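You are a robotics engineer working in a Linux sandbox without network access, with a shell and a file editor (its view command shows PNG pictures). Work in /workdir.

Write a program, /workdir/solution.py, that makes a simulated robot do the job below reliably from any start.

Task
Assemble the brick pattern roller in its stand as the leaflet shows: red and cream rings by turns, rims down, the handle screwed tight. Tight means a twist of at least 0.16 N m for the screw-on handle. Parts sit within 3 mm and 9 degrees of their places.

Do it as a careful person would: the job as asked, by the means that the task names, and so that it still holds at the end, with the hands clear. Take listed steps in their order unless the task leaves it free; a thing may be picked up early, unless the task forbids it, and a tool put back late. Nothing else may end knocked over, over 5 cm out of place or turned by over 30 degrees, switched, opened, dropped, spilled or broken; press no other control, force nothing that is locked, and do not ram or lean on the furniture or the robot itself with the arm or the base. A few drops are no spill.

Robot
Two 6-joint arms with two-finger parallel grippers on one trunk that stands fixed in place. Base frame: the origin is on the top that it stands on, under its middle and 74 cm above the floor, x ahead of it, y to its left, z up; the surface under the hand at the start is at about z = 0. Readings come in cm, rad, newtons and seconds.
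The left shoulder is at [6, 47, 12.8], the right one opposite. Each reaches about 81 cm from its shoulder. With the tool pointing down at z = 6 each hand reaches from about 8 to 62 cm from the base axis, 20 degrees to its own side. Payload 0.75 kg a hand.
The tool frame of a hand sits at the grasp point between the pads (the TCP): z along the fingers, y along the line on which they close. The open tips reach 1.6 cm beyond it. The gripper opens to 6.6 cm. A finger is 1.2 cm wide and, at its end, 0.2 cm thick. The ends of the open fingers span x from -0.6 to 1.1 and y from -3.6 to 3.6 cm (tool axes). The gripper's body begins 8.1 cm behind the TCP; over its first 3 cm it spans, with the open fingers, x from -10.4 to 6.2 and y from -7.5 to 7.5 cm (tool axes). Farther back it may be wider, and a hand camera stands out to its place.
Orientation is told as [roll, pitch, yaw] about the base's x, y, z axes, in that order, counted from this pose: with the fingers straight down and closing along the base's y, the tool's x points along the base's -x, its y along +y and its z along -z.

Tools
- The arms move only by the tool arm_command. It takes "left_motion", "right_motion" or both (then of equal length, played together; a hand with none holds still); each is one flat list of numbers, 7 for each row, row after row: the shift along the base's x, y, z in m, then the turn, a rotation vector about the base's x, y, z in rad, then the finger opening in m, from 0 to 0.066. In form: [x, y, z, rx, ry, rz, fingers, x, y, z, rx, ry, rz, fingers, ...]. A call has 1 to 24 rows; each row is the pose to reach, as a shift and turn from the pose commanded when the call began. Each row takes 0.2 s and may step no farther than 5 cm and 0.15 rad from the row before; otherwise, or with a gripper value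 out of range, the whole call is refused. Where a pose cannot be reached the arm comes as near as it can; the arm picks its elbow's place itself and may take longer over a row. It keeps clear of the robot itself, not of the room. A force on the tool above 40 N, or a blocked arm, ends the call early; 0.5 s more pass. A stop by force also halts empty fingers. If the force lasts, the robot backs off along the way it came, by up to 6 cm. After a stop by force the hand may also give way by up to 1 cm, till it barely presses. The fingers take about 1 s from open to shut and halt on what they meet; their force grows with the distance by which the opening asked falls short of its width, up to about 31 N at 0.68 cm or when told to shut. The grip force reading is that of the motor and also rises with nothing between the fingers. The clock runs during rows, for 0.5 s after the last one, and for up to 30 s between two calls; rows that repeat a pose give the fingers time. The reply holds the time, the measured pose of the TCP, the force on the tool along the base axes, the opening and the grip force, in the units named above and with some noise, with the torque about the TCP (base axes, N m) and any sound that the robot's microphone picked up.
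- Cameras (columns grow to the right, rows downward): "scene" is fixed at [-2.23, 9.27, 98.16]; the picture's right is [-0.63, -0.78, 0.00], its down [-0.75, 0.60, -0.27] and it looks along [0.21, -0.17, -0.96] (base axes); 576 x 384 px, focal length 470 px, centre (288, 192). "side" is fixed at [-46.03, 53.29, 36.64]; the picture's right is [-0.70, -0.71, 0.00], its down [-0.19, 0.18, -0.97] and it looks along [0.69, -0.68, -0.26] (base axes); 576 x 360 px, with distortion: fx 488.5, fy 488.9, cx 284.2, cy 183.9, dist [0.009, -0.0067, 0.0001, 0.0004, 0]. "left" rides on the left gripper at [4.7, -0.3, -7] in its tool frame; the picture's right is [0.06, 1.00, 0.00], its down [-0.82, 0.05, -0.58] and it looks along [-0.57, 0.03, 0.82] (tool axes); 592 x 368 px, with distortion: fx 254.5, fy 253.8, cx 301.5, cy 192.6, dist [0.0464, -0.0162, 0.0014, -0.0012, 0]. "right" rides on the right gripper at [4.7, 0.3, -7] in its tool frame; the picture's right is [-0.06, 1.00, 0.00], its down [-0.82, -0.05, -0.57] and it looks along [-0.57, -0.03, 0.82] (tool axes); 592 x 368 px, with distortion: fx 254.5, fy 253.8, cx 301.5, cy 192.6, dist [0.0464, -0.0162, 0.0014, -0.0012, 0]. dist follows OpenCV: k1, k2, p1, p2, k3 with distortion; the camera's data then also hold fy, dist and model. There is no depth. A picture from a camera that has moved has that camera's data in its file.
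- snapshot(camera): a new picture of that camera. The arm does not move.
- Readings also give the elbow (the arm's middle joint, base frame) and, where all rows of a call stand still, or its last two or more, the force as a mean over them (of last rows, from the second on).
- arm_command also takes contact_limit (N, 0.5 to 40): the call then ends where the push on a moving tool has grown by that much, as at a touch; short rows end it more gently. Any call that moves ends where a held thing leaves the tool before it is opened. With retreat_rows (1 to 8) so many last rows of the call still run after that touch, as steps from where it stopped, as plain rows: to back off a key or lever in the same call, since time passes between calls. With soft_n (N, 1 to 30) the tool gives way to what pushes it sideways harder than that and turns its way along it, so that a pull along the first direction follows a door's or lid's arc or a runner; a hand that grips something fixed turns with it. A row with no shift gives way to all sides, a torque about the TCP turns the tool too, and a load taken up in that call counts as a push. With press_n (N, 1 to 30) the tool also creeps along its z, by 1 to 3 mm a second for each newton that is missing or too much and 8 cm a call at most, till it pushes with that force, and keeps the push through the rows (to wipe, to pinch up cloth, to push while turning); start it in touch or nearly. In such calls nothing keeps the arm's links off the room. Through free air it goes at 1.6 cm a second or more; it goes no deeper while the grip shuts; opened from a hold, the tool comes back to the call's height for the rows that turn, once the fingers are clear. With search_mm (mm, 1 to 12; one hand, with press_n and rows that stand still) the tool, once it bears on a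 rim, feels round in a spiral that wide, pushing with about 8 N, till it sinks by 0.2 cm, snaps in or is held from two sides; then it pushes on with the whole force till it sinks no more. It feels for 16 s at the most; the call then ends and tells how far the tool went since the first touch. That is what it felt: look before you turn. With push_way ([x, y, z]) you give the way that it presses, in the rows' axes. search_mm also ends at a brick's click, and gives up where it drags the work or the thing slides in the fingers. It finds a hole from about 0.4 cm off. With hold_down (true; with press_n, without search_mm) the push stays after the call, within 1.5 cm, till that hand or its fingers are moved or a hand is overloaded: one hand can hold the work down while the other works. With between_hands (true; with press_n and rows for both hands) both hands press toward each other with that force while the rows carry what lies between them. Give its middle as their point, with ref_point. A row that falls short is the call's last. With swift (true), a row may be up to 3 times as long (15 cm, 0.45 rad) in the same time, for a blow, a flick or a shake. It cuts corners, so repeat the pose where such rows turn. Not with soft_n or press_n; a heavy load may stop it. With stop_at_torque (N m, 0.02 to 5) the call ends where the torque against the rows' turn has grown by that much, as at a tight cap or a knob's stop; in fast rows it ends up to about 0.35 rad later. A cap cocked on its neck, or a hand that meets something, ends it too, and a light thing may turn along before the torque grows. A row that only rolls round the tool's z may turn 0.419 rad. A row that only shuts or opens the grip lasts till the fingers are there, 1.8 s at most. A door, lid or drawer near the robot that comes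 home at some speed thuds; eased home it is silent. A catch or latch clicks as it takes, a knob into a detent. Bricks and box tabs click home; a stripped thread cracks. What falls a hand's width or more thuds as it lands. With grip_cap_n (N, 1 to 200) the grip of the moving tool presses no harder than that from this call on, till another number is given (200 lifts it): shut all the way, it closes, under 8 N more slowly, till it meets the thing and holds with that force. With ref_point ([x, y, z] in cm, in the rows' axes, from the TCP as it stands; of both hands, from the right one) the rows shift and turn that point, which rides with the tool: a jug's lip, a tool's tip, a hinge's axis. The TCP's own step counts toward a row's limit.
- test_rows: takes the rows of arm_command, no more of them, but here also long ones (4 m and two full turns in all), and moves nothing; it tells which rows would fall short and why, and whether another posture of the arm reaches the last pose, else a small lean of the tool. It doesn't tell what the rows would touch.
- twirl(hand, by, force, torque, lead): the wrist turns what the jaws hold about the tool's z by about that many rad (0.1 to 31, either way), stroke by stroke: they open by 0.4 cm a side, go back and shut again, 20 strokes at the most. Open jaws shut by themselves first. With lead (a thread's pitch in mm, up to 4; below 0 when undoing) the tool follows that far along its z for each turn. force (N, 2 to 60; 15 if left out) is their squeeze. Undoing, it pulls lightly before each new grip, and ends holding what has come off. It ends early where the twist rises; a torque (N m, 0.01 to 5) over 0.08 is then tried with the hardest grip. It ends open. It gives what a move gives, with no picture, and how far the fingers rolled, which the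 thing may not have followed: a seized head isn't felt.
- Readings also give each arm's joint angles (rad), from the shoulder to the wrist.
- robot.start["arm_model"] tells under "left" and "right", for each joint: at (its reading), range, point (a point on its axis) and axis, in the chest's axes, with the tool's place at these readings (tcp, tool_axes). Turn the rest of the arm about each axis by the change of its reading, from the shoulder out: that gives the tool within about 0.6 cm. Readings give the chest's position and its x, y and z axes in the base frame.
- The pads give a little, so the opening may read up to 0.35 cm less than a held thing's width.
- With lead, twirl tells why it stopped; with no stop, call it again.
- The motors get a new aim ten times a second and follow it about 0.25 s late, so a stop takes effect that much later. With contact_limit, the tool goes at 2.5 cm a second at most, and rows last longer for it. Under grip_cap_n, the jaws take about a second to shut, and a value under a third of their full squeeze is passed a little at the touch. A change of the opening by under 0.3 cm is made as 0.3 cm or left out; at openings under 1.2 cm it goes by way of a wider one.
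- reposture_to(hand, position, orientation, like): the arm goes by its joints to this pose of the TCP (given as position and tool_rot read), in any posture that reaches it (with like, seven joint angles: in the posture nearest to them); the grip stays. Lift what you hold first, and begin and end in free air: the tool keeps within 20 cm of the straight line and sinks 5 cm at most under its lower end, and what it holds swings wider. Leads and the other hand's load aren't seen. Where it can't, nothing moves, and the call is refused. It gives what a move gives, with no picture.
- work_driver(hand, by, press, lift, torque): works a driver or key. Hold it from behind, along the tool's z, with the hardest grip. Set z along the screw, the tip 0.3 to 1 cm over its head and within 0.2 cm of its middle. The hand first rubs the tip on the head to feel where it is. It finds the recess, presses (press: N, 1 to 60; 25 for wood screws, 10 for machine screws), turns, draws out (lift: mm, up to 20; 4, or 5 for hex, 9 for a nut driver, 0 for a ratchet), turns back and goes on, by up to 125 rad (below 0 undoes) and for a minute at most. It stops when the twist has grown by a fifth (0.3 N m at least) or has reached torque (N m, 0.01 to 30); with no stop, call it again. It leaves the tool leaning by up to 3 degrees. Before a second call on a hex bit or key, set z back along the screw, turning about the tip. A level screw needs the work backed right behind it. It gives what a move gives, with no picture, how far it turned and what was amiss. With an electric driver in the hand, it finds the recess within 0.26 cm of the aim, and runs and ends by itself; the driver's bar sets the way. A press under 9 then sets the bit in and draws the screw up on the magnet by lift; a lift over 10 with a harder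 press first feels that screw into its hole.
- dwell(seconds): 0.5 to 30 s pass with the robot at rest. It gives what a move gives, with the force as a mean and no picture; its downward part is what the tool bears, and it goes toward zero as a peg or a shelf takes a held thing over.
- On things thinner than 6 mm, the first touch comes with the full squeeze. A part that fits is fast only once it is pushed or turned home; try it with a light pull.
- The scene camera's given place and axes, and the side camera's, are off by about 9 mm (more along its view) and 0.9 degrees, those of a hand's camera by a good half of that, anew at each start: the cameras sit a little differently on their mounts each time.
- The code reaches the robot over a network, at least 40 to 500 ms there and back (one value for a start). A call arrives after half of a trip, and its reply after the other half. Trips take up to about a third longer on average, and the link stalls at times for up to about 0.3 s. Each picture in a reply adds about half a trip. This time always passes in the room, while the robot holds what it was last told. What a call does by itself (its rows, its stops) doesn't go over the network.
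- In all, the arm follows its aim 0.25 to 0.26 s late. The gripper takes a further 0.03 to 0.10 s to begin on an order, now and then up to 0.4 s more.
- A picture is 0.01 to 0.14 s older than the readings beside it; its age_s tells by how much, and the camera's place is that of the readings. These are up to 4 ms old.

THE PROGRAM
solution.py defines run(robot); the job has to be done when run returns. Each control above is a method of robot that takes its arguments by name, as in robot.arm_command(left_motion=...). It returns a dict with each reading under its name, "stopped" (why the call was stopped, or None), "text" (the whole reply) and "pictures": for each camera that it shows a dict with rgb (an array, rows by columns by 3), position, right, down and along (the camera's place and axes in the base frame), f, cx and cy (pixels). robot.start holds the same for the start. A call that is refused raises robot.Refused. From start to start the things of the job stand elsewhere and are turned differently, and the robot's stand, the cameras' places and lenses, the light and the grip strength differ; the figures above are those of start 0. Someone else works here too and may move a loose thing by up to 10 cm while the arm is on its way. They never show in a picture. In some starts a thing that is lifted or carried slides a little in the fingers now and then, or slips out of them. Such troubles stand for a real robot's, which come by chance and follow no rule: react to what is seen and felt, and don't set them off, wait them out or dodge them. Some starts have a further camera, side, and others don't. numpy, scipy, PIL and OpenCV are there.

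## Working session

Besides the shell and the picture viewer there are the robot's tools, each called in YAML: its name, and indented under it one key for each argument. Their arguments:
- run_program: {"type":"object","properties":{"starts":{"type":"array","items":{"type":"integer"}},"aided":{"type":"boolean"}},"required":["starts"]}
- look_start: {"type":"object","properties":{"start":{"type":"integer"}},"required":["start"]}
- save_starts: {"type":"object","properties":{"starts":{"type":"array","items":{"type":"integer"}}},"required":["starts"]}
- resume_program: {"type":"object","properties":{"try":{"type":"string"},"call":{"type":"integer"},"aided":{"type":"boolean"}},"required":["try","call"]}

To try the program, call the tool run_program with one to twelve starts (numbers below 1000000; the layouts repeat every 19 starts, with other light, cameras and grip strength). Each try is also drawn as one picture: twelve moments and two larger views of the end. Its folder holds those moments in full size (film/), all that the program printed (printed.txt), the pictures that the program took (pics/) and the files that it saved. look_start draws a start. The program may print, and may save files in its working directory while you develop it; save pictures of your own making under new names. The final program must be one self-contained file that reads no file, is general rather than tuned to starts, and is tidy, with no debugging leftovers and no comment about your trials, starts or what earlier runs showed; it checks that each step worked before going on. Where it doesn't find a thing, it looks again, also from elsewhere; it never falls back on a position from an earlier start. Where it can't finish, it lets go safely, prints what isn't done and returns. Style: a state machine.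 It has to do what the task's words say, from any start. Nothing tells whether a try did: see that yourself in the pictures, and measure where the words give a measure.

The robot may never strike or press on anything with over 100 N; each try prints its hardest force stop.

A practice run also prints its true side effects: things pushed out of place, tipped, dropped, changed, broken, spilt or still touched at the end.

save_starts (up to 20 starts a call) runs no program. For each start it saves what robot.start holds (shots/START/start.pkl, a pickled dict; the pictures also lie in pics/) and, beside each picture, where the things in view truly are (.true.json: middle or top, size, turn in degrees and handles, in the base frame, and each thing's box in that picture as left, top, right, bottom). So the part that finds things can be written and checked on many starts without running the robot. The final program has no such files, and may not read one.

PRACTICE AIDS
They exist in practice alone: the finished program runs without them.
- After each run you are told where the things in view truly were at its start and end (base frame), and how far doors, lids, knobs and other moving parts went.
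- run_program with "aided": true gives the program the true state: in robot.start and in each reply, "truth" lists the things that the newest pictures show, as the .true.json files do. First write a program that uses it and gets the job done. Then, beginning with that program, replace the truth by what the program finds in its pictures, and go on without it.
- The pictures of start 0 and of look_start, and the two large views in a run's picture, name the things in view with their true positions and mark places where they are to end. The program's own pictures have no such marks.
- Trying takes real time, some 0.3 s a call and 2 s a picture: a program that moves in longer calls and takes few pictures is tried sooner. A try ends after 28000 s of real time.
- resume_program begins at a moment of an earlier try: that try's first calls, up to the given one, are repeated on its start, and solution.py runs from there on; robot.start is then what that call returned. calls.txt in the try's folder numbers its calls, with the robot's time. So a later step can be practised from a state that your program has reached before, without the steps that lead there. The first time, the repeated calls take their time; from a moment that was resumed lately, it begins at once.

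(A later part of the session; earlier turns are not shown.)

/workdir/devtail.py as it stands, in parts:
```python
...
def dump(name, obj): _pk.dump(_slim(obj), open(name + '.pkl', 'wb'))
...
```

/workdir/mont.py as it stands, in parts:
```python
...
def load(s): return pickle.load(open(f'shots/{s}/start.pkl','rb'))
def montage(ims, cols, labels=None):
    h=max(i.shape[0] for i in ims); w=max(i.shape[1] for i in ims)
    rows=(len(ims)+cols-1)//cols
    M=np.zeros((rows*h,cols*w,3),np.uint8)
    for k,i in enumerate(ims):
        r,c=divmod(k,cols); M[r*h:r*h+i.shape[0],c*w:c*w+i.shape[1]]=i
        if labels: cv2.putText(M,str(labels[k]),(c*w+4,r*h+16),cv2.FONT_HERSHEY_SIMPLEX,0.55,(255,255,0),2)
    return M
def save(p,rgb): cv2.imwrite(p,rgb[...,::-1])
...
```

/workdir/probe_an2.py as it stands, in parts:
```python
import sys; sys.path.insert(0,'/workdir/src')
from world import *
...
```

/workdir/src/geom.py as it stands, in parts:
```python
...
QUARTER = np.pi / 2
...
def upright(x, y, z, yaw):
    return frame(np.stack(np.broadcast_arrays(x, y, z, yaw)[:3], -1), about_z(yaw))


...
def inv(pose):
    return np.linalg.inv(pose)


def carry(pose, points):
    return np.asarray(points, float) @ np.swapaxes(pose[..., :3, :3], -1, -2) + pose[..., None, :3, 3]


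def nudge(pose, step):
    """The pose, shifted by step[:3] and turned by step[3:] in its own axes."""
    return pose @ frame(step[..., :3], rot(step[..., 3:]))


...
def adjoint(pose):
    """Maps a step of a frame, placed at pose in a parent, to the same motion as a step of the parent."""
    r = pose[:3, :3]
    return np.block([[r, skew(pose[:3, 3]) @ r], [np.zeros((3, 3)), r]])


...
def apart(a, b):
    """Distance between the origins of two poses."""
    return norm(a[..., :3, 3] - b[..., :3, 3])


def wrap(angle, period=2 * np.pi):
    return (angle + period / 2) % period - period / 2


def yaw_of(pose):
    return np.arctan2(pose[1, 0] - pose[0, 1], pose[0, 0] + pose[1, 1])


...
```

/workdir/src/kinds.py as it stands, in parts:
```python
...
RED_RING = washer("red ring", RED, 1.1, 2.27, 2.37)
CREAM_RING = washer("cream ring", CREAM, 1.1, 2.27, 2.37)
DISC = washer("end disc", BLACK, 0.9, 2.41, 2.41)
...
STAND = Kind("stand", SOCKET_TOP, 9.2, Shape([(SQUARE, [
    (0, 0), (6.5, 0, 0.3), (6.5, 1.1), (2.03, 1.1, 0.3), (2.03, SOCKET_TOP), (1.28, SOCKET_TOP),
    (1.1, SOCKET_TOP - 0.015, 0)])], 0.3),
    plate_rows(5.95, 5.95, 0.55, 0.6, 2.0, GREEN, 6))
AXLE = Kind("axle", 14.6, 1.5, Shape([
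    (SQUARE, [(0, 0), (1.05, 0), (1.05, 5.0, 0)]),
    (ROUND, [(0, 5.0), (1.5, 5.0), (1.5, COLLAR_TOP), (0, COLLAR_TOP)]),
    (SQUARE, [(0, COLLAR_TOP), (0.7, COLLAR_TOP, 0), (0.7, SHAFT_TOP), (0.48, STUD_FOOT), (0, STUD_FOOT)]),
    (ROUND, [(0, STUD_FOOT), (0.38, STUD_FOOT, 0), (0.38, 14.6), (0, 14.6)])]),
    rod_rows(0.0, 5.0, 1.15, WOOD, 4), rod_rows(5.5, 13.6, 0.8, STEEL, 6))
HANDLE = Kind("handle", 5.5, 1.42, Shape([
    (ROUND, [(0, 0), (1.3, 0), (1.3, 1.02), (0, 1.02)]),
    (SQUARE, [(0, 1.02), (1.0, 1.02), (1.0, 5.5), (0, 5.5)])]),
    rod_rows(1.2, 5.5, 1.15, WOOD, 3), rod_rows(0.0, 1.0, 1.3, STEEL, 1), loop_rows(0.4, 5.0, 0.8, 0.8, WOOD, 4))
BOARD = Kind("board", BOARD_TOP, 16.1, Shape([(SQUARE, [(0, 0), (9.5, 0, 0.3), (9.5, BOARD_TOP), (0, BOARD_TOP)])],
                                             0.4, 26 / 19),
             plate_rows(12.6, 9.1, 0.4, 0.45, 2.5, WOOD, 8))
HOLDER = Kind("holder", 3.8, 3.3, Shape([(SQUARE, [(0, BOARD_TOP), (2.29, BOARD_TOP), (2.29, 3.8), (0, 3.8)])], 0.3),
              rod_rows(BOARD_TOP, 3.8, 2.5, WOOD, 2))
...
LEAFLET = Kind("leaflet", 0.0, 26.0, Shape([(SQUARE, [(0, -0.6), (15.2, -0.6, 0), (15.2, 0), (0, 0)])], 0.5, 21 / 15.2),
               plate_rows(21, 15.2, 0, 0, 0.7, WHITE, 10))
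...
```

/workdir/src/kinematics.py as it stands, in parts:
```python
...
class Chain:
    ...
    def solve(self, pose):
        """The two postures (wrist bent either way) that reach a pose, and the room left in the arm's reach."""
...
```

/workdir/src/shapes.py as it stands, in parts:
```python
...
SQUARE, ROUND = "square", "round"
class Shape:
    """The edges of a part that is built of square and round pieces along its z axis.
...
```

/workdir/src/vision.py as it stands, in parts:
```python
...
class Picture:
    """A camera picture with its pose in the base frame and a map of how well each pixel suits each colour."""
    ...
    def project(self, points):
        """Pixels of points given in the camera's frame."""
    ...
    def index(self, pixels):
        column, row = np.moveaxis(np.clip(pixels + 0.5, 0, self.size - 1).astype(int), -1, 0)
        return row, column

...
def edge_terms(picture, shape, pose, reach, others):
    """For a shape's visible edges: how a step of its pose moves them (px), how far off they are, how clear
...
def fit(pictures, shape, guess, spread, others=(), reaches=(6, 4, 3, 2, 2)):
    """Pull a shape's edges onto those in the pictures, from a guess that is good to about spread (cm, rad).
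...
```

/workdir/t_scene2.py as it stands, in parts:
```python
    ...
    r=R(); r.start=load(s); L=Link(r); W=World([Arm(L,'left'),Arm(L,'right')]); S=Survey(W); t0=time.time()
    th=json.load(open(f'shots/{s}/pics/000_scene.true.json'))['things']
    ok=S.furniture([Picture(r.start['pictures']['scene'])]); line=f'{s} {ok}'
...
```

View /workdir/start0/pics/000_scene.png

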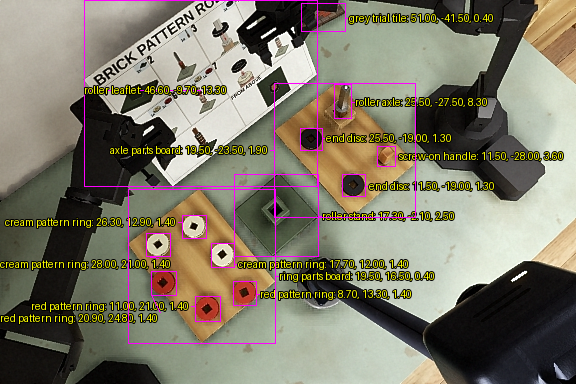

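```bash
cd /workdir && ls && cat mont.py && ls runs && cut -c1-220 runs/013_start120/log.txt | grep -v miss | head -80
```

```text
__pycache__
build.py
cal_an.py
cal_an2.py
cal_run.py
calib_dev.py
col.py
dev.py
devtail.py
dims.py
fing.py
fing2.py
kin.py
models_dev.py
mont.py
ov.py
pics
probe_an.py
probe_an2.py
ringdim.py
runs
shots
solution.py
src
start0
t_fing.py
t_scene.py
t_scene2.py
v
import pickle, numpy as np, cv2, sys
def load(s): return pickle.load(open(f'shots/{s}/start.pkl','rb'))
def montage(ims, cols, labels=None):
    h=max(i.shape[0] for i in ims); w=max(i.shape[1] for i in ims)
    rows=(len(ims)+cols-1)//cols
    M=np.zeros((rows*h,cols*w,3),np.uint8)
    for k,i in enumerate(ims):
        r,c=divmod(k,cols); M[r*h:r*h+i.shape[0],c*w:c*w+i.shape[1]]=i
        if labels: cv2.putText(M,str(labels[k]),(c*w+4,r*h+16),cv2.FONT_HERSHEY_SIMPLEX,0.55,(255,255,0),2)
    return M
def save(p,rgb): cv2.imwrite(p,rgb[...,::-1])
if __name__=='__main__':
    for n,ss in enumerate([range(0,9),range(9,19)]):
        save(f'v/scene{n}.png',montage([load(s)['pictures']['scene']['rgb'] for s in ss],3,list(ss)))
002_start4
003_start0
004_start0
005_start0
006_start0
006_start21
006_start28
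008_start0
008_start21
009_start0
009_start120
009_start134
010_start120
011_start120
012_start120
013_start120
013_start3
4 waist limit 1.33 left hand would fall short: row 12, 13, 14, 15, 16, 17, 18, 19, 20, 21, 22, 23, 24 (row 12: the arm would meet the robot's body; short by 0.6 cm and 0.035 rad; no clear posture reaches the last pose f
8 waist limit 1.33 right hand would fall short: row 12, 13, 14, 15, 16, 17, 18, 19, 20, 21, 22, 23, 24 (row 12: the arm would meet the robot's body; short by 0.7 cm and 0.035 rad; no clear posture reaches the last pose 
8 board [(1.24, ([ 17.099, -22.286])), (1.24, ([17.62 , 17.165])), (0.79, ([ 1.128, 17.234])), (0.71, ([17.12 , 10.195])), (0.6, ([  6.177, -21.949]))]
8 stand [(1.3, ([14.979, -4.643])), (1.22, ([14.981, -4.893])), (0.79, ([ 36.415, -16.632])), (0.6, ([47.85 , 26.545])), (0.57, ([37.988, -9.705]))]
8 leaflet [(2.33, ([44.022, -2.927, 11.412])), (1.47, ([62.64 , -0.151, 13.465])), (1.13, ([ 53.459, -11.394,  12.729])), (1.06, ([ 60.018, -36.183,  13.347]))]
8 travel left height 0 margin 0.00 least 2.51 [ 1.269 -0.222  1.885 -0.     1.479  0.012]
12   mark left 0 sup 0.76 [-0.181 -0.404 -0.027 -0.005  0.01   0.017]
12   mark left 1 sup 0.77 [-0.455  0.14  -0.187 -0.002  0.01   0.   ]
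12   mark left 2 sup 0.65 [ 0.088 -1.14  -0.769 -0.025 -0.009  0.011]
12 travel left height 0 margin 0.00 least 2.11 [1.205 0.183 1.362 0.15  1.797 0.902]
16   mark left 0 sup 0.71 [-0.31  -0.296  0.162 -0.004 -0.022 -0.021]
16   mark left 1 sup 0.51 [ 0.293 -0.172 -0.47   0.017  0.01  -0.012]
16   mark left 2 sup 0.31 [-0.181 -0.42  -0.678 -0.092  0.039 -0.034]
16 travel left height 0 margin 0.00 least 3.27 [ 0.894 -0.01   1.634  0.002  1.618  0.025]
19   mark left 0 sup 0.65 [ 0.133 -0.104  0.12  -0.002  0.002  0.014]
19   mark left 1 sup 0.60 [ 0.026  0.09   0.066 -0.011 -0.013  0.005]
19   mark left 2 sup 0.32 [-0.139  0.131 -0.159 -0.016  0.014  0.016]
19 travel left height 0 margin 0.00 least 0.59 [ 0.742  0.094  1.611  0.351  1.536 -1.455]
24   mark left 0 sup 0.72 [-0.108 -0.017  0.129  0.001 -0.015  0.012]
24   mark left 1 sup 0.55 [ 0.018  0.118  0.053 -0.035  0.015 -0.011]
24   mark left 2 sup 0.48 [-0.076 -0.305 -0.053 -0.016  0.028 -0.072]
24 travel left height 0 margin 0.00 least 0.33 [ 1.367 -0.029  1.642 -0.005  1.328  0.026]
27   mark left 0 sup 0.74 [-0.191 -0.025 -0.051 -0.013 -0.055  0.014]
27   mark left 1 sup 0.73 [-0.337  0.025 -0.061 -0.01   0.     0.002]
27   mark left 2 sup 0.51 [-0.506  0.364  0.44  -0.092  0.04  -0.022]
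27 travel left height 0 margin 0.00 least 3.37 [ 1.298  0.345  1.14  -0.05   1.655 -0.746]
30   mark left 0 sup 0.80 [-0.142 -0.815 -0.81  -0.002  0.027 -0.009]
30   mark left 1 sup 0.26 [-0.529  0.122  0.31  -0.003  0.004  0.03 ]
30   mark left 2 sup 0.59 [-0.347 -0.01  -0.488  0.004 -0.014  0.002]
30 travel left height 0 margin 0.00 least 3.12 [1.13  0.477 0.939 0.279 1.965 0.485]
35   mark left 0 sup 0.73 [ 0.226 -0.307 -1.012 -0.008 -0.061 -0.006]
35   mark left 1 sup 0.90 [ 0.047 -0.105 -0.729  0.003 -0.077  0.004]
35   mark left 2 sup 0.54 [ 0.006  0.166  0.229 -0.028 -0.015 -0.002]
35 travel left height 0 margin 0.00 least 3.85 [ 0.25 -0.75  2.    0.    1.5   0.25]
40 travel right height 0 margin 0.00 least 2.50 [ 1.143 -0.414  2.053  0.     1.503  0.016]
43   mark right 0 sup 0.94 [-0.254  0.26  -0.16   0.016 -0.036 -0.025]
43   mark right 1 sup 0.62 [-0.187  0.128  0.09   0.028 -0.032 -0.01 ]
43   mark right 2 sup 0.73 [ 0.164  0.835 -0.599  0.036 -0.037 -0.017]
43 travel right height 0 margin 0.00 least 2.05 [ 0.858 -0.034  1.663  0.04   1.732 -1.187]
47   mark right 0 sup 0.81 [ 0.421  0.155  0.197 -0.007  0.012  0.036]
47   mark right 1 sup 0.67 [-0.093 -0.247  0.493 -0.012 -0.024 -0.018]
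47   mark right 2 sup 0.60 [ 0.19  -0.656  1.049 -0.053  0.022  0.047]
47 travel right height 0 margin 0.00 least 2.56 [ 0.764 -0.139  1.777  0.001  1.604  0.012]
51   mark right 0 sup 0.83 [-0.304  0.086  0.857 -0.002 -0.068 -0.003]
51   mark right 1 sup 0.00 [-0. -0.  0. -0.  0.  0.]
51   mark right 2 sup 0.54 [ 0.304 -1.123  1.5   -0.047 -0.016  0.018]
51 travel right height 0 margin 0.00 least 1.44 [ 1.185 -0.284  1.971  0.155  1.359  0.862]
54   mark right 0 sup 0.90 [ 0.243  0.226  0.092 -0.004  0.01   0.005]
54   mark right 1 sup 0.68 [-0.022  0.022 -0.169 -0.02   0.038  0.034]
54   mark right 2 sup 0.62 [ 0.113 -0.036  0.051  0.006 -0.037 -0.01 ]
54 travel right height 0 margin 0.00 least 1.10 [ 1.308 -0.662  2.308 -0.013  1.096  0.033]
58   mark right 0 sup 0.86 [-0.151  0.339 -0.099  0.013 -0.005 -0.041]
58   mark right 1 sup 0.53 [-0.157  0.041  0.277  0.024  0.013  0.05 ]
58   mark right 2 sup 0.58 [ 0.132  0.218 -0.125  0.039 -0.015 -0.024]
58 travel right height 0 margin 0.00 least 1.30 [1.071 0.024 1.583 0.294 1.597 0.492]
61   mark right 0 sup 0.87 [ 0.163  0.077 -0.09   0.001  0.     0.021]
61   mark right 1 sup 0.73 [-0.485  0.064  0.328  0.005  0.015  0.022]
61   mark right 2 sup 0.57 [-0.155 -0.084  0.479 -0.001 -0.028 -0.009]
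61 travel right height 0 margin 0.00 least 3.24 [ 1.179  0.085  1.478 -0.059  1.777 -0.645]
65   mark right 0 sup 0.93 [ 0.058  0.163  0.186 -0.007  0.003  0.013]
65   mark right 1 sup 0.75 [-0.245  0.191  0.083 -0.005 -0.005  0.01 ]
65   mark right 2 sup 0.65 [-0.095 -0.054  0.522 -0.011  0.008  0.02 ]
65 travel right height 0 margin 0.00 least 4.41 [ 0.25 -0.75  2.    0.    1.5   0.25]
71 calibration [0.46  1.13  1.708 5.313 0.455 4.949 8.005 0.253 2.379 7.086 0.223 2.061 5.29  5.979 0.442 1.741 1.984 7.073 0.307 1.138 5.878 0.392 1.501 0.837 5.545 0.296 1.327 4.234 4.752 0.631 1.626 3.568 5.865 0.51  
71 leaflet [(2.11, ([45.807, -3.733, 13.305])), (1.77, ([45.85 , 10.688, 13.202])), (1.54, ([ 45.779, -15.017,  13.451])), (1.1, ([46.52 , 28.058, 12.784]))]
71 holder [0.38, 0.11, 0.17, 0.13]
71 axle [(1.22, 0.47, ([ 33.885, -18.052,   0.692]), 46), (0.88, 0.35, ([ 36.467, -21.747,   2.69 ]), 100), (0.89, 0.29, ([ 35.762, -17.687,  -0.234]), 6), (0.83, 0.26, ([ 33.439, -21.153,   2.153]), 100)]
71 end disc [(1.33, 0.53, ([ 25.536, -18.979,   0.614]), 2), (1.24, 0.5, ([ 33.125, -24.962,   0.353]), 15), (1.04, 0.52, ([ 6.595, 39.156,  0.239]), 2), (0.96, 0.49, ([ 8.791, 40.136, -0.095]), 1), (0.76, 0.36, ([ 13.64
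71 red ring [(1.46, 0.61, ([18.68 , 24.709,  0.839]), 1), (1.43, 0.59, ([ 8.252, 12.616,  0.675]), 2), (1.46, 0.6, ([18.676, 24.706,  0.843]), 1), (1.18, 0.45, ([ 6.773, 21.418,  0.252]), 16), (1.1, 0.44, ([ 6.67 , 22.50
71 cream ring [(1.46, 0.55, ([18.35 , 12.552,  0.826]), 2), (1.38, 0.52, ([30.972, 12.69 ,  0.676]), 3), (1.46, 0.6, ([28.242, 20.964,  0.794]), 1), (1.38, 0.52, ([30.974, 12.693,  0.672]), 3), (0.81, 0.32, ([56.065,  2.
71 handle [(1.0, 0.34, ([ 38.924, -17.068,   2.454]), 94), (0.9, 0.23, ([ 23.44 , -31.439,   1.916]), 77), (0.94, 0.33, ([ 10.266, -31.133,   3.506]), 111), (0.8, 0.26, ([ 13.071, -31.042,   3.075]), 104)]
71   truth board [ 19.463 -23.477   0.222] err [-0.04  0.02 -1.68] yaw err -0.6 tilt 0.0/0
71   truth board [19.713 16.558  0.185] err [ 0.21  0.06 -0.22] yaw err -0.5 tilt 0.1/0
71   truth stand [17.77  -5.74   2.755] err [ 0.37 -0.24  0.26] yaw err -0.4 tilt 0.0/0
71   truth leaflet [45.807 -3.733 13.305] err [-1.79 -0.23  0.01] yaw err -0.1 tilt 59.6/0
71   truth axle [ 39.177 -18.187   5.72 ] err [ 0.18 -0.09 -0.38] yaw err -1.7 tilt 46.5/43
71   truth end disc [ 25.522 -18.978   1.064] err [ 0.02  0.02 -0.24] yaw err -1.4 tilt 1.8/0
71   truth end disc [ 33.239 -24.969   0.788] err [ 0.04 -0.07 -0.31] yaw err -2.9 tilt 14.7/15
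71   truth red ring [18.675 24.696  1.389] err [ 0.27 -0.   -0.01] yaw err 2.3 tilt 1.5/0
71   truth red ring [ 8.235 12.614  1.224] err [ 0.24  0.11 -0.18] yaw err -1.2 tilt 1.8/0
```

```bash
cd /workdir && cat > off.py <<'EOF'
"""offline helpers"""
import sys, pickle, numpy as np, cv2
sys.path.insert(0,'/workdir/src')
from survey import *
from mont import *
np.set_printoptions(precision=3, suppress=True, linewidth=200, legacy='1.25')
def pic(d):
    p=Picture(dict(rgb=d['rgb'],f=d['f'],fy=d['fy'],cx=d['cx'],cy=d['cy'],dist=d['dist'],position=d['pose'][:3,3],along=d['pose'][:3,2],right=d['pose'][:3,0]))
    p.free=np.unpackbits(d['free'])[:p.free.size].reshape(p.free.shape); return p
def fat(o):
    if isinstance(o,dict) and o.get('PIC'): return pic(o)
    if isinstance(o,dict): return {k:fat(v) for k,v in o.items()}
    if isinstance(o,list): return [fat(v) for v in o]
    return o
def get(path): return fat(pickle.load(open(path,'rb')))
KINDS={k.name:k for k in (RED_RING,CREAM_RING,DISC,STAND,AXLE,HANDLE,BOARD,HOLDER,LEAFLET)}
def overlay(p,items,centre=None,half=70,zoom=4,gamma=0.7,dots=True):
    im=((p.rgb/255)**gamma*255).astype(np.uint8)
    if centre is None: x0=y0=0; w,h=p.size
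    else:
        c=p.project(carry(inv(p.pose),[centre]))[0]; x0,y0=int(c[0]-half),int(c[1]-half); w=h=2*half
    M=np.array([[zoom,0,-x0*zoom+(zoom-1)/2],[0,zoom,-y0*zoom+(zoom-1)/2]],float)
    im=cv2.warpAffine(im,M,(int(w*zoom),int(h*zoom)),flags=cv2.INTER_CUBIC)
    for shape,pose,*o in items if dots else []:
        p.drawn=np.zeros((0,2)); edge_terms(p,shape,pose,2,o[0] if o else ())
        for u,v in p.drawn@M[:,:2].T+M[:,2]: cv2.circle(im,(int(round(u)),int(round(v))),1,(0,255,255),-1)
    return im
EOF
cat > t1.py <<'EOF'
from off import *
d=get('runs/013_start120/survey.pkl')
st=[p for n,p in d['things'] if n=='stand'][0]
ims=[]
for p in d['pictures']:
    ims.append(overlay(p,[(STAND.shape,st)],st[:3,3]+(0,0,1),90,2))
save('v/a.png',montage(ims[:12],4))
EOF
python t1.py
```

```text
(no output)
```

View /workdir/v/a.png

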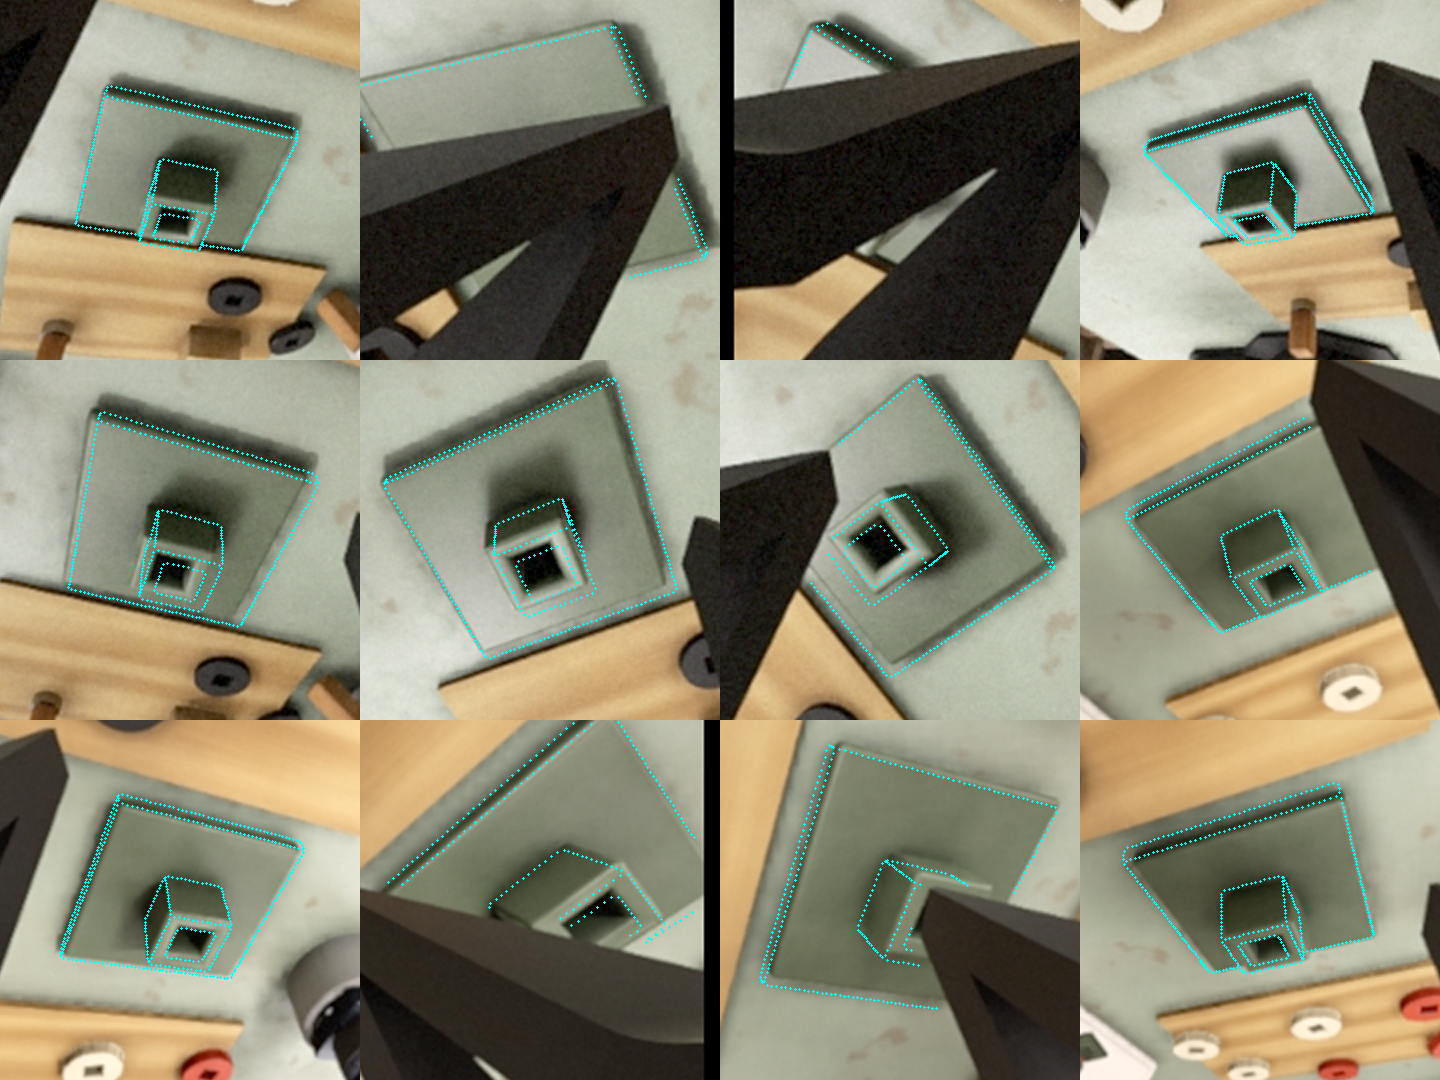

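```bash
cd /workdir && cat > t1.py <<'EOF'
from off import *
ims=[]
for r,ids in (('013_start120',(0,3,5,11)),('013_start3',(4,5))):
    d=get(f'runs/{r}/survey.pkl')
    st=[p for n,p in d['things'] if n=='stand'][0]
    for i in ids:
        p=d['pictures'][i]
        ims.append(overlay(p,[(STAND.shape,st)],st[:3,3]+(0,0,1),80,3,dots=False))
save('v/a.png',montage(ims,3))
EOF
python t1.py; python - <<'EOF'
import json
for x in json.load(open('/workdir/shots/0/pics/000_scene.true.json')) if __import__('os').path.exists('/workdir/shots/0/pics/000_scene.true.json') else []: print(x)
EOF
ls shots/0; ls pics | head -5
```

```text
time_s
things
pics
start.pkl
```

View /workdir/v/a.png

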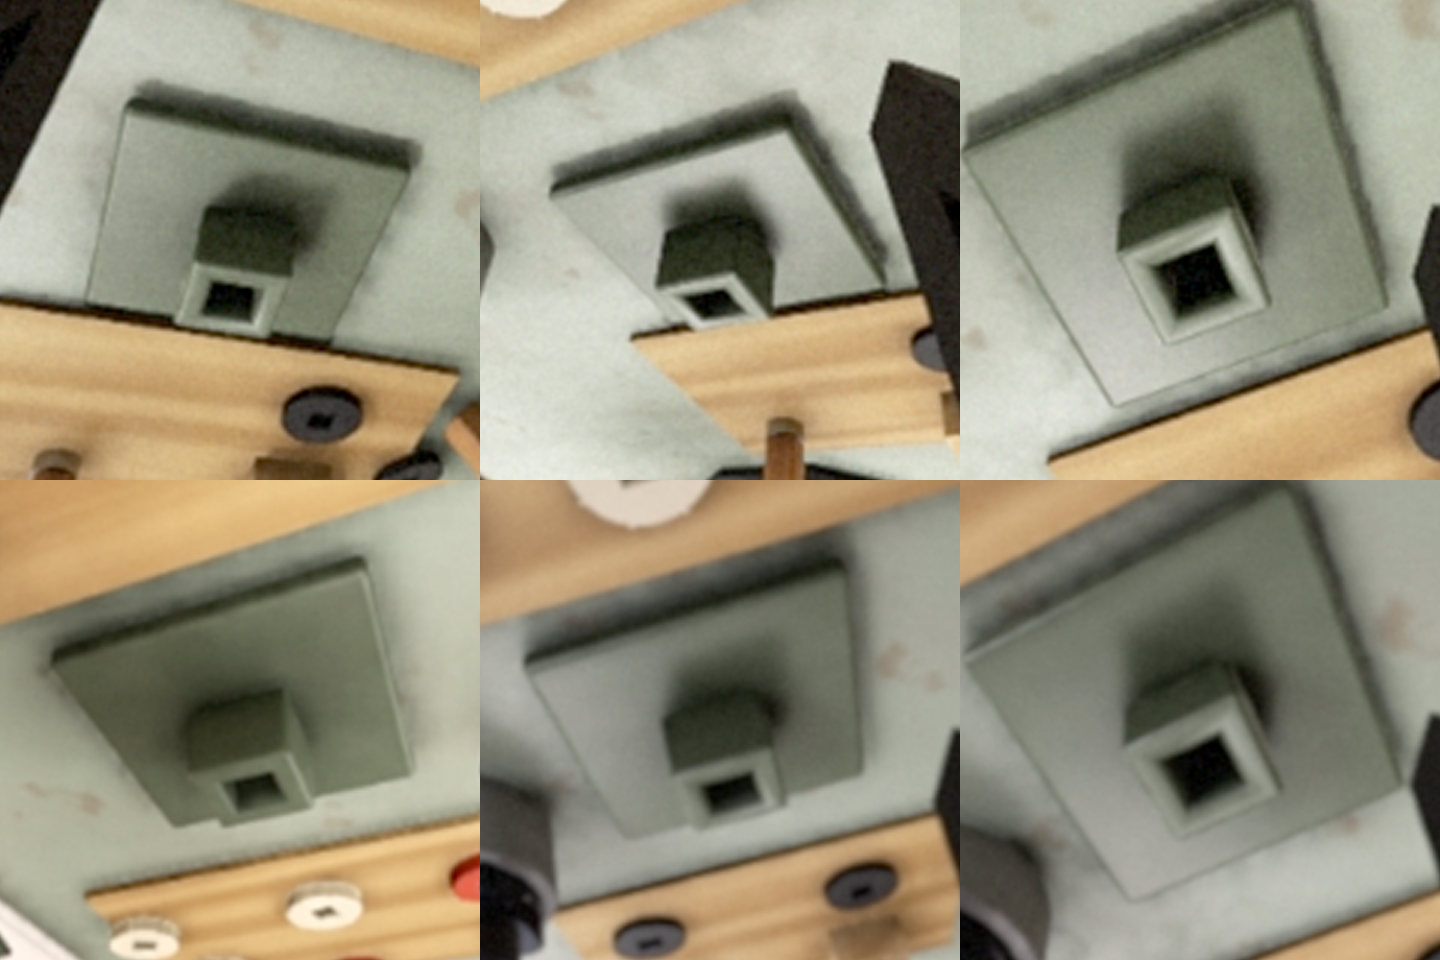

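```bash
cd /workdir && cat > t1.py <<'EOF'
from off import *
import json
def truthpose(s,name):
    t=[x for x in load(s)['truth'] if name in x['name']] if 'truth' in load(s) else None
    if not t: t=[x for x in json.load(open(f'shots/{s}/pics/000_scene.true.json'))['things'] if name in x['name']]
    return t[0]
print(truthpose(3,'stand'))
def stand(a):
    ph,pz,sh,fh,hh,hz=a
    return Shape([(SQUARE, [(0, 0), (ph, 0, 0.0), (ph, pz), (sh, pz, 0.3), (sh, 5), (fh, 5,0.5),(hh, hz),(hh-0.001,hz-0.01,0)])], 0.2)
data=[]
for r,s in (('013_start120',120),('013_start3',3)):
    d=get(f'runs/{r}/survey.pkl')
    B=[]
    for nm in ('ring parts board','axle parts board'):
        t=truthpose(s,nm); B.append(upright(*t['centre'][:2],0,np.radians(t['yaw'])))
    ests=[p for n,p in d['things'] if n=='board']
    B=[b@upright(0,0,0,np.round(wrap(yaw_of(min(ests,key=lambda e:apart(e,b)))-yaw_of(b))/QUARTER)*QUARTER) for b in B]
    t=truthpose(s,'stand'); S=upright(*t['centre'][:2],0,np.radians(t['yaw']))
    for p in d['pictures']:
        # camera pose from both boards
        for reach in (8,6,4,3,2,2):
            T=[]
            for b in B:
                e=edge_terms(p,BOARD.shape,b,reach,())
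                e[:,:6]=e[:,:6]@adjoint(inv(b)@p.pose); T.append(e)
            n=[len(t) for t in T]; T=np.vstack(T); step=np.zeros(6)
            for _ in range(4):
                w=T[:,7]*T[:,8]/(1+(3*(T[:,6]-T[:,:6]@step)/reach)**2)
                I=T[:,:6].T@(T[:,:6]*w[:,None])+np.diag([1,1,1,1e3,1e3,1e3]); step=np.linalg.solve(I,T[:,:6].T@(w*T[:,6]))
            p.pose=nudge(p.pose,-step)
        c=p.index(p.project(carry(inv(p.pose),[S[:3,3]+(0,0,5)])))
        print(n,np.sqrt(np.diag(np.linalg.inv(I))),p.free[c])
        if min(n)>40 and p.free[c][0]: data.append((p,S))
ims=[]
for p,S in data[:16]:
    g=np.arange(-3,3,0.025); X,Y=np.meshgrid(g,g)
    P=p.project(carry(inv(p.pose)@S,np.stack([X,Y,5+0*X],-1).reshape(-1,3))).reshape(len(g),len(g),2).astype(np.float32)
    im=cv2.remap(((p.rgb/255)**.7*255).astype(np.uint8),P,None,cv2.INTER_CUBIC)
    for h in (1.1,1.5,2.0):
        for k in (-1,1):
            for j in (-1,1): cv2.circle(im,(int(120+k*h*40),int(120+j*h*40)),2,(255,0,255),-1)
    ims.append(im)
save('v/a.png',montage(ims,5))
pickle.dump([(dict(PIC=1,rgb=p.rgb,pose=p.pose,free=np.packbits(p.free),f=p.focal[0],fy=p.focal[1],cx=p.centre[0],cy=p.centre[1],dist=p.distortion),S) for p,S in data],open('v/standdata.pkl','wb'))
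EOF
python t1.py
```

```text
{'name': 'roller stand', 'centre': [14.4, 3.8, 2.5], 'size': [13.0, 13.0, 5.0], 'yaw': -88.0, 'tilt': 0, 'foot_top_z': [0.0, 5.0], 'box': [271, 224, 323, 275]}
[117, 239] [0.092 0.058 0.02  0.002 0.002 0.001] [1]
[128, 24] [0.07  0.153 0.051 0.005 0.002 0.002] [0]
[107, 45] [0.178 0.076 0.101 0.002 0.005 0.002] [0]
[109, 141] [0.131 0.077 0.038 0.002 0.003 0.002] [1]
[68, 239] [0.157 0.089 0.043 0.002 0.003 0.002] [1]
[48, 149] [0.198 0.116 0.047 0.003 0.005 0.003] [1]
[90, 119] [0.099 0.132 0.023 0.004 0.003 0.001] [1]
[155, 133] [0.097 0.081 0.019 0.002 0.003 0.002] [1]
[160, 137] [0.104 0.063 0.022 0.002 0.003 0.001] [1]
[0, 100] [0.54  0.259 0.119 0.008 0.017 0.005] [1]
[74, 99] [0.059 0.143 0.052 0.004 0.002 0.001] [0]
[210, 95] [0.099 0.066 0.041 0.002 0.002 0.002] [1]
[166, 69] [0.087 0.129 0.027 0.003 0.002 0.001] [1]
[217, 98] [0.109 0.044 0.027 0.001 0.003 0.001] [1]
[135, 196] [0.089 0.059 0.022 0.002 0.002 0.001] [1]
[110, 0] [0.21  0.167 0.044 0.005 0.007 0.003] [0]
[110, 64] [0.163 0.062 0.101 0.002 0.005 0.002] [0]
[155, 136] [0.1   0.073 0.035 0.002 0.003 0.002] [1]
[90, 192] [0.119 0.048 0.04  0.001 0.003 0.002] [1]
[80, 153] [0.182 0.088 0.044 0.002 0.005 0.003] [1]
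[90, 86] [0.12  0.147 0.024 0.005 0.004 0.002] [1]
[239, 106] [0.095 0.048 0.021 0.001 0.002 0.002] [1]
[102, 128] [0.117 0.091 0.023 0.002 0.003 0.002] [1]
[81, 110] [0.143 0.048 0.083 0.002 0.004 0.002] [0]
[159, 98] [0.139 0.106 0.033 0.003 0.003 0.002] [1]
[239, 67] [0.152 0.076 0.058 0.002 0.003 0.002] [1]
[177, 73] [0.192 0.123 0.063 0.003 0.005 0.002] [1]
[106, 135] [0.168 0.198 0.033 0.005 0.004 0.002] [1]
```

View /workdir/v/a.png

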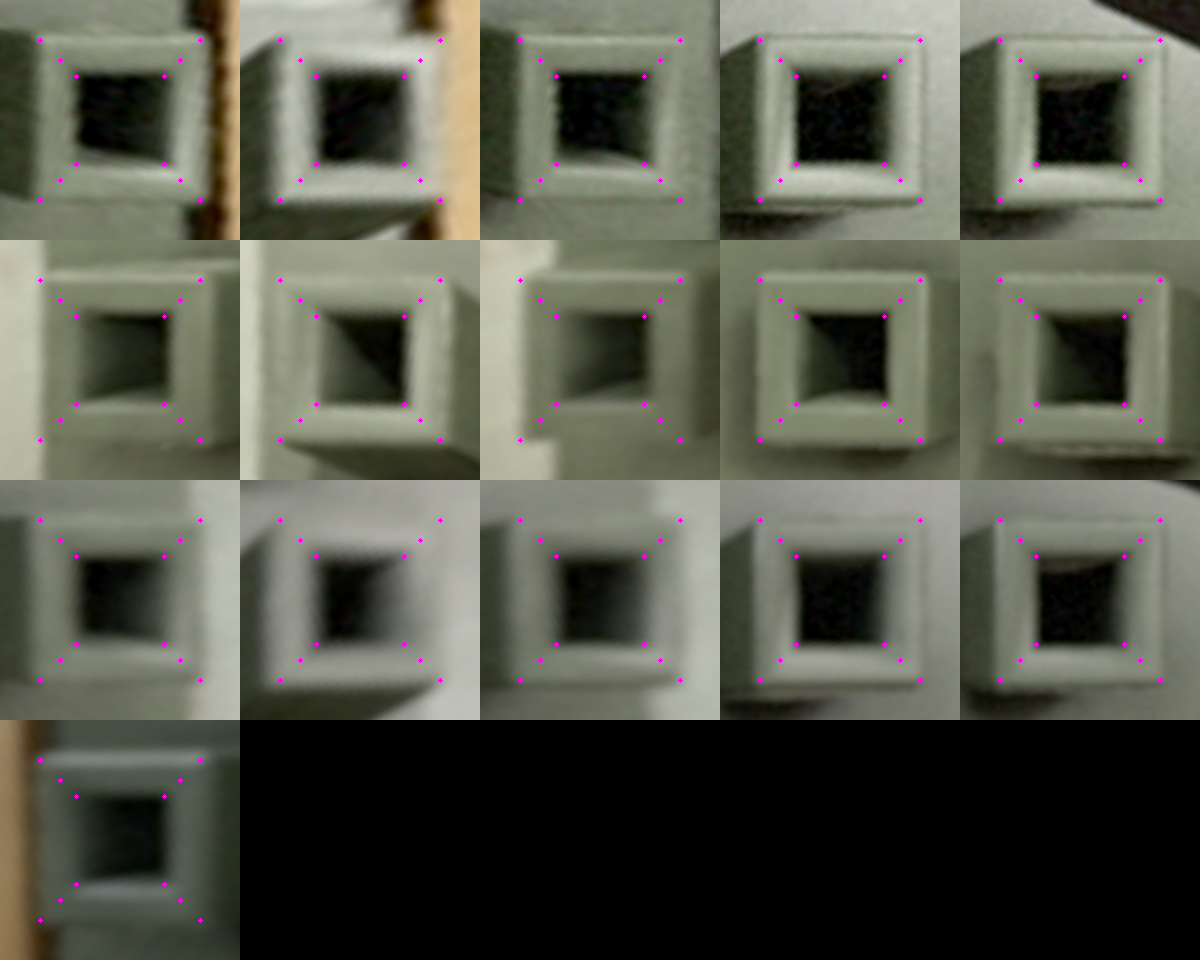

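```bash
cd /workdir && cat > t1.py <<'EOF'
from off import *
data=[(pic(d),S) for d,S in pickle.load(open('v/standdata.pkl','rb'))]
def stand(a,w0=0.0,w1=0.3):
    ph,pz,sh,hh,hz=a
    return Shape([(SQUARE, [(0, 0), (ph, 0, w0), (ph, pz), (sh, pz, w1), (sh, 5), (1.45, 5,0),(hh, hz),(hh-0.001,hz-0.01,0)])], 0.3)
def ev(a,**k):
    sh=stand(a,**k); R=[fit([p],sh,S,(.3,.3,.3,.01,.01,.02),reaches=(3,2,2)) for p,S in data]
    E=np.array([inv(S)@r[0] for r,(p,S) in zip(R,data)]); e=carry(E,[(0,0,5)])[:,0]-(0,0,5)
    return np.mean([r[1] for r in R]), e.mean(0), e.std(0)
a=np.array([6.5,1.0,2.08,1.13,4.9]); 
for it in range(2):
  for k in range(5):
    r=[(ev(a+np.eye(5)[k]*d)[0],d) for d in (-.2,-.1,-.05,0,.05,.1,.2)]
    a[k]+=max(r)[1]; print(k,np.round([x[0] for x in r],3),a)
print(ev(a)); print(ev(a,w0=.3)); print(ev(a,w1=0))
EOF
python t1.py
```

```text
0 [0.672 0.683 0.67  0.657 0.638 0.624 0.627] [6.4  1.   2.08 1.13 4.9 ]
1 [0.62  0.648 0.67  0.683 0.689 0.701 0.715] [6.4  1.2  2.08 1.13 4.9 ]
2 [0.646 0.675 0.695 0.715 0.719 0.714 0.66 ] [6.4  1.2  2.13 1.13 4.9 ]
3 [0.719 0.719 0.719 0.719 0.719 0.719 0.719] [6.4  1.2  2.13 1.33 4.9 ]
4 [0.719 0.719 0.719 0.719 0.719 0.675 0.68 ] [6.4  1.2  2.13 1.33 4.95]
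0 [0.682 0.709 0.719 0.719 0.718 0.705 0.672] [6.4  1.2  2.13 1.33 4.95]
1 [0.678 0.706 0.716 0.719 0.728 0.732 0.732] [6.4  1.4  2.13 1.33 4.95]
2 [0.669 0.716 0.731 0.732 0.709 0.678 0.626] [6.4  1.4  2.13 1.33 4.95]
3 [0.732 0.732 0.732 0.732 0.732 0.732 0.732] [6.4  1.4  2.13 1.53 4.95]
4 [0.732 0.732 0.732 0.732 0.691 0.69  0.679] [6.4  1.4  2.13 1.53 4.95]
(0.7322408432775622, array([ 0.059, -0.073, -0.1  ]), array([0.164, 0.09 , 0.162]))
(0.7081251452841077, array([ 0.061, -0.074, -0.1  ]), array([0.168, 0.089, 0.159]))
(0.7436292607933146, array([ 0.059, -0.074, -0.1  ]), array([0.166, 0.09 , 0.165]))
```

```bash
cd /workdir && cat > t1.py <<'EOF'
from off import *
data=[(pic(d),S) for d,S in pickle.load(open('v/standdata.pkl','rb'))]
def stand(a,w0=0.0,w1=0.3):
    ph,pz,sh,hh=a
    return Shape([(SQUARE, [(0, 0), (ph, 0, w0), (ph, pz), (sh, pz, w1), (sh, 5), (hh, 5),(hh-0.05,4.985,0)])], 0.3)
def ev(a,**k):
    sh=stand(a,**k); R=[fit([p],sh,S,(.1,.1,.05,.003,.003,.02),reaches=(3,2,2)) for p,S in data]
    E=np.array([inv(S)@r[0] for r,(p,S) in zip(R,data)]); e=carry(E,[(0,0,5)])[:,0]-(0,0,5)
    return np.mean([r[1] for r in R]), e.mean(0), e.std(0)
a=np.array([6.5,1.0,2.08,1.13]); 
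for it in range(2):
  for k in range(4):
    r=[(ev(a+np.eye(4)[k]*d)[0],d) for d in (-.2,-.1,-.05,0,.05,.1,.2)]
    a[k]+=max(r)[1]; print(k,np.round([x[0] for x in r],3),a)
print(ev(a)); print(ev(a,w0=.3)); print(ev(a,w1=0))
sh=stand(a)
save('v/a.png',montage([overlay(p,[(sh,S)],S[:3,3]+(0,0,1),80,3) for p,S in data[:12:2]],3))
EOF
python t1.py
```

```text
0 [0.597 0.599 0.601 0.595 0.585 0.56  0.574] [6.45 1.   2.08 1.13]
1 [0.519 0.564 0.583 0.601 0.619 0.633 0.666] [6.45 1.2  2.08 1.13]
2 [0.605 0.629 0.647 0.666 0.67  0.658 0.617] [6.45 1.2  2.13 1.13]
3 [0.637 0.656 0.666 0.67  0.666 0.656 0.63 ] [6.45 1.2  2.13 1.13]
0 [0.625 0.683 0.688 0.67  0.637 0.608 0.557] [6.4  1.2  2.13 1.13]
1 [0.598 0.648 0.671 0.688 0.702 0.708 0.709] [6.4  1.4  2.13 1.13]
2 [0.636 0.686 0.708 0.709 0.688 0.656 0.59 ] [6.4  1.4  2.13 1.13]
3 [0.668 0.693 0.705 0.709 0.702 0.687 0.654] [6.4  1.4  2.13 1.13]
(0.7087752020585624, array([ 0.048, -0.052, -0.032]), array([0.09 , 0.046, 0.039]))
(0.6885407249651813, array([ 0.049, -0.054, -0.031]), array([0.091, 0.046, 0.039]))
(0.7175521353429831, array([ 0.048, -0.053, -0.032]), array([0.09 , 0.047, 0.039]))
```

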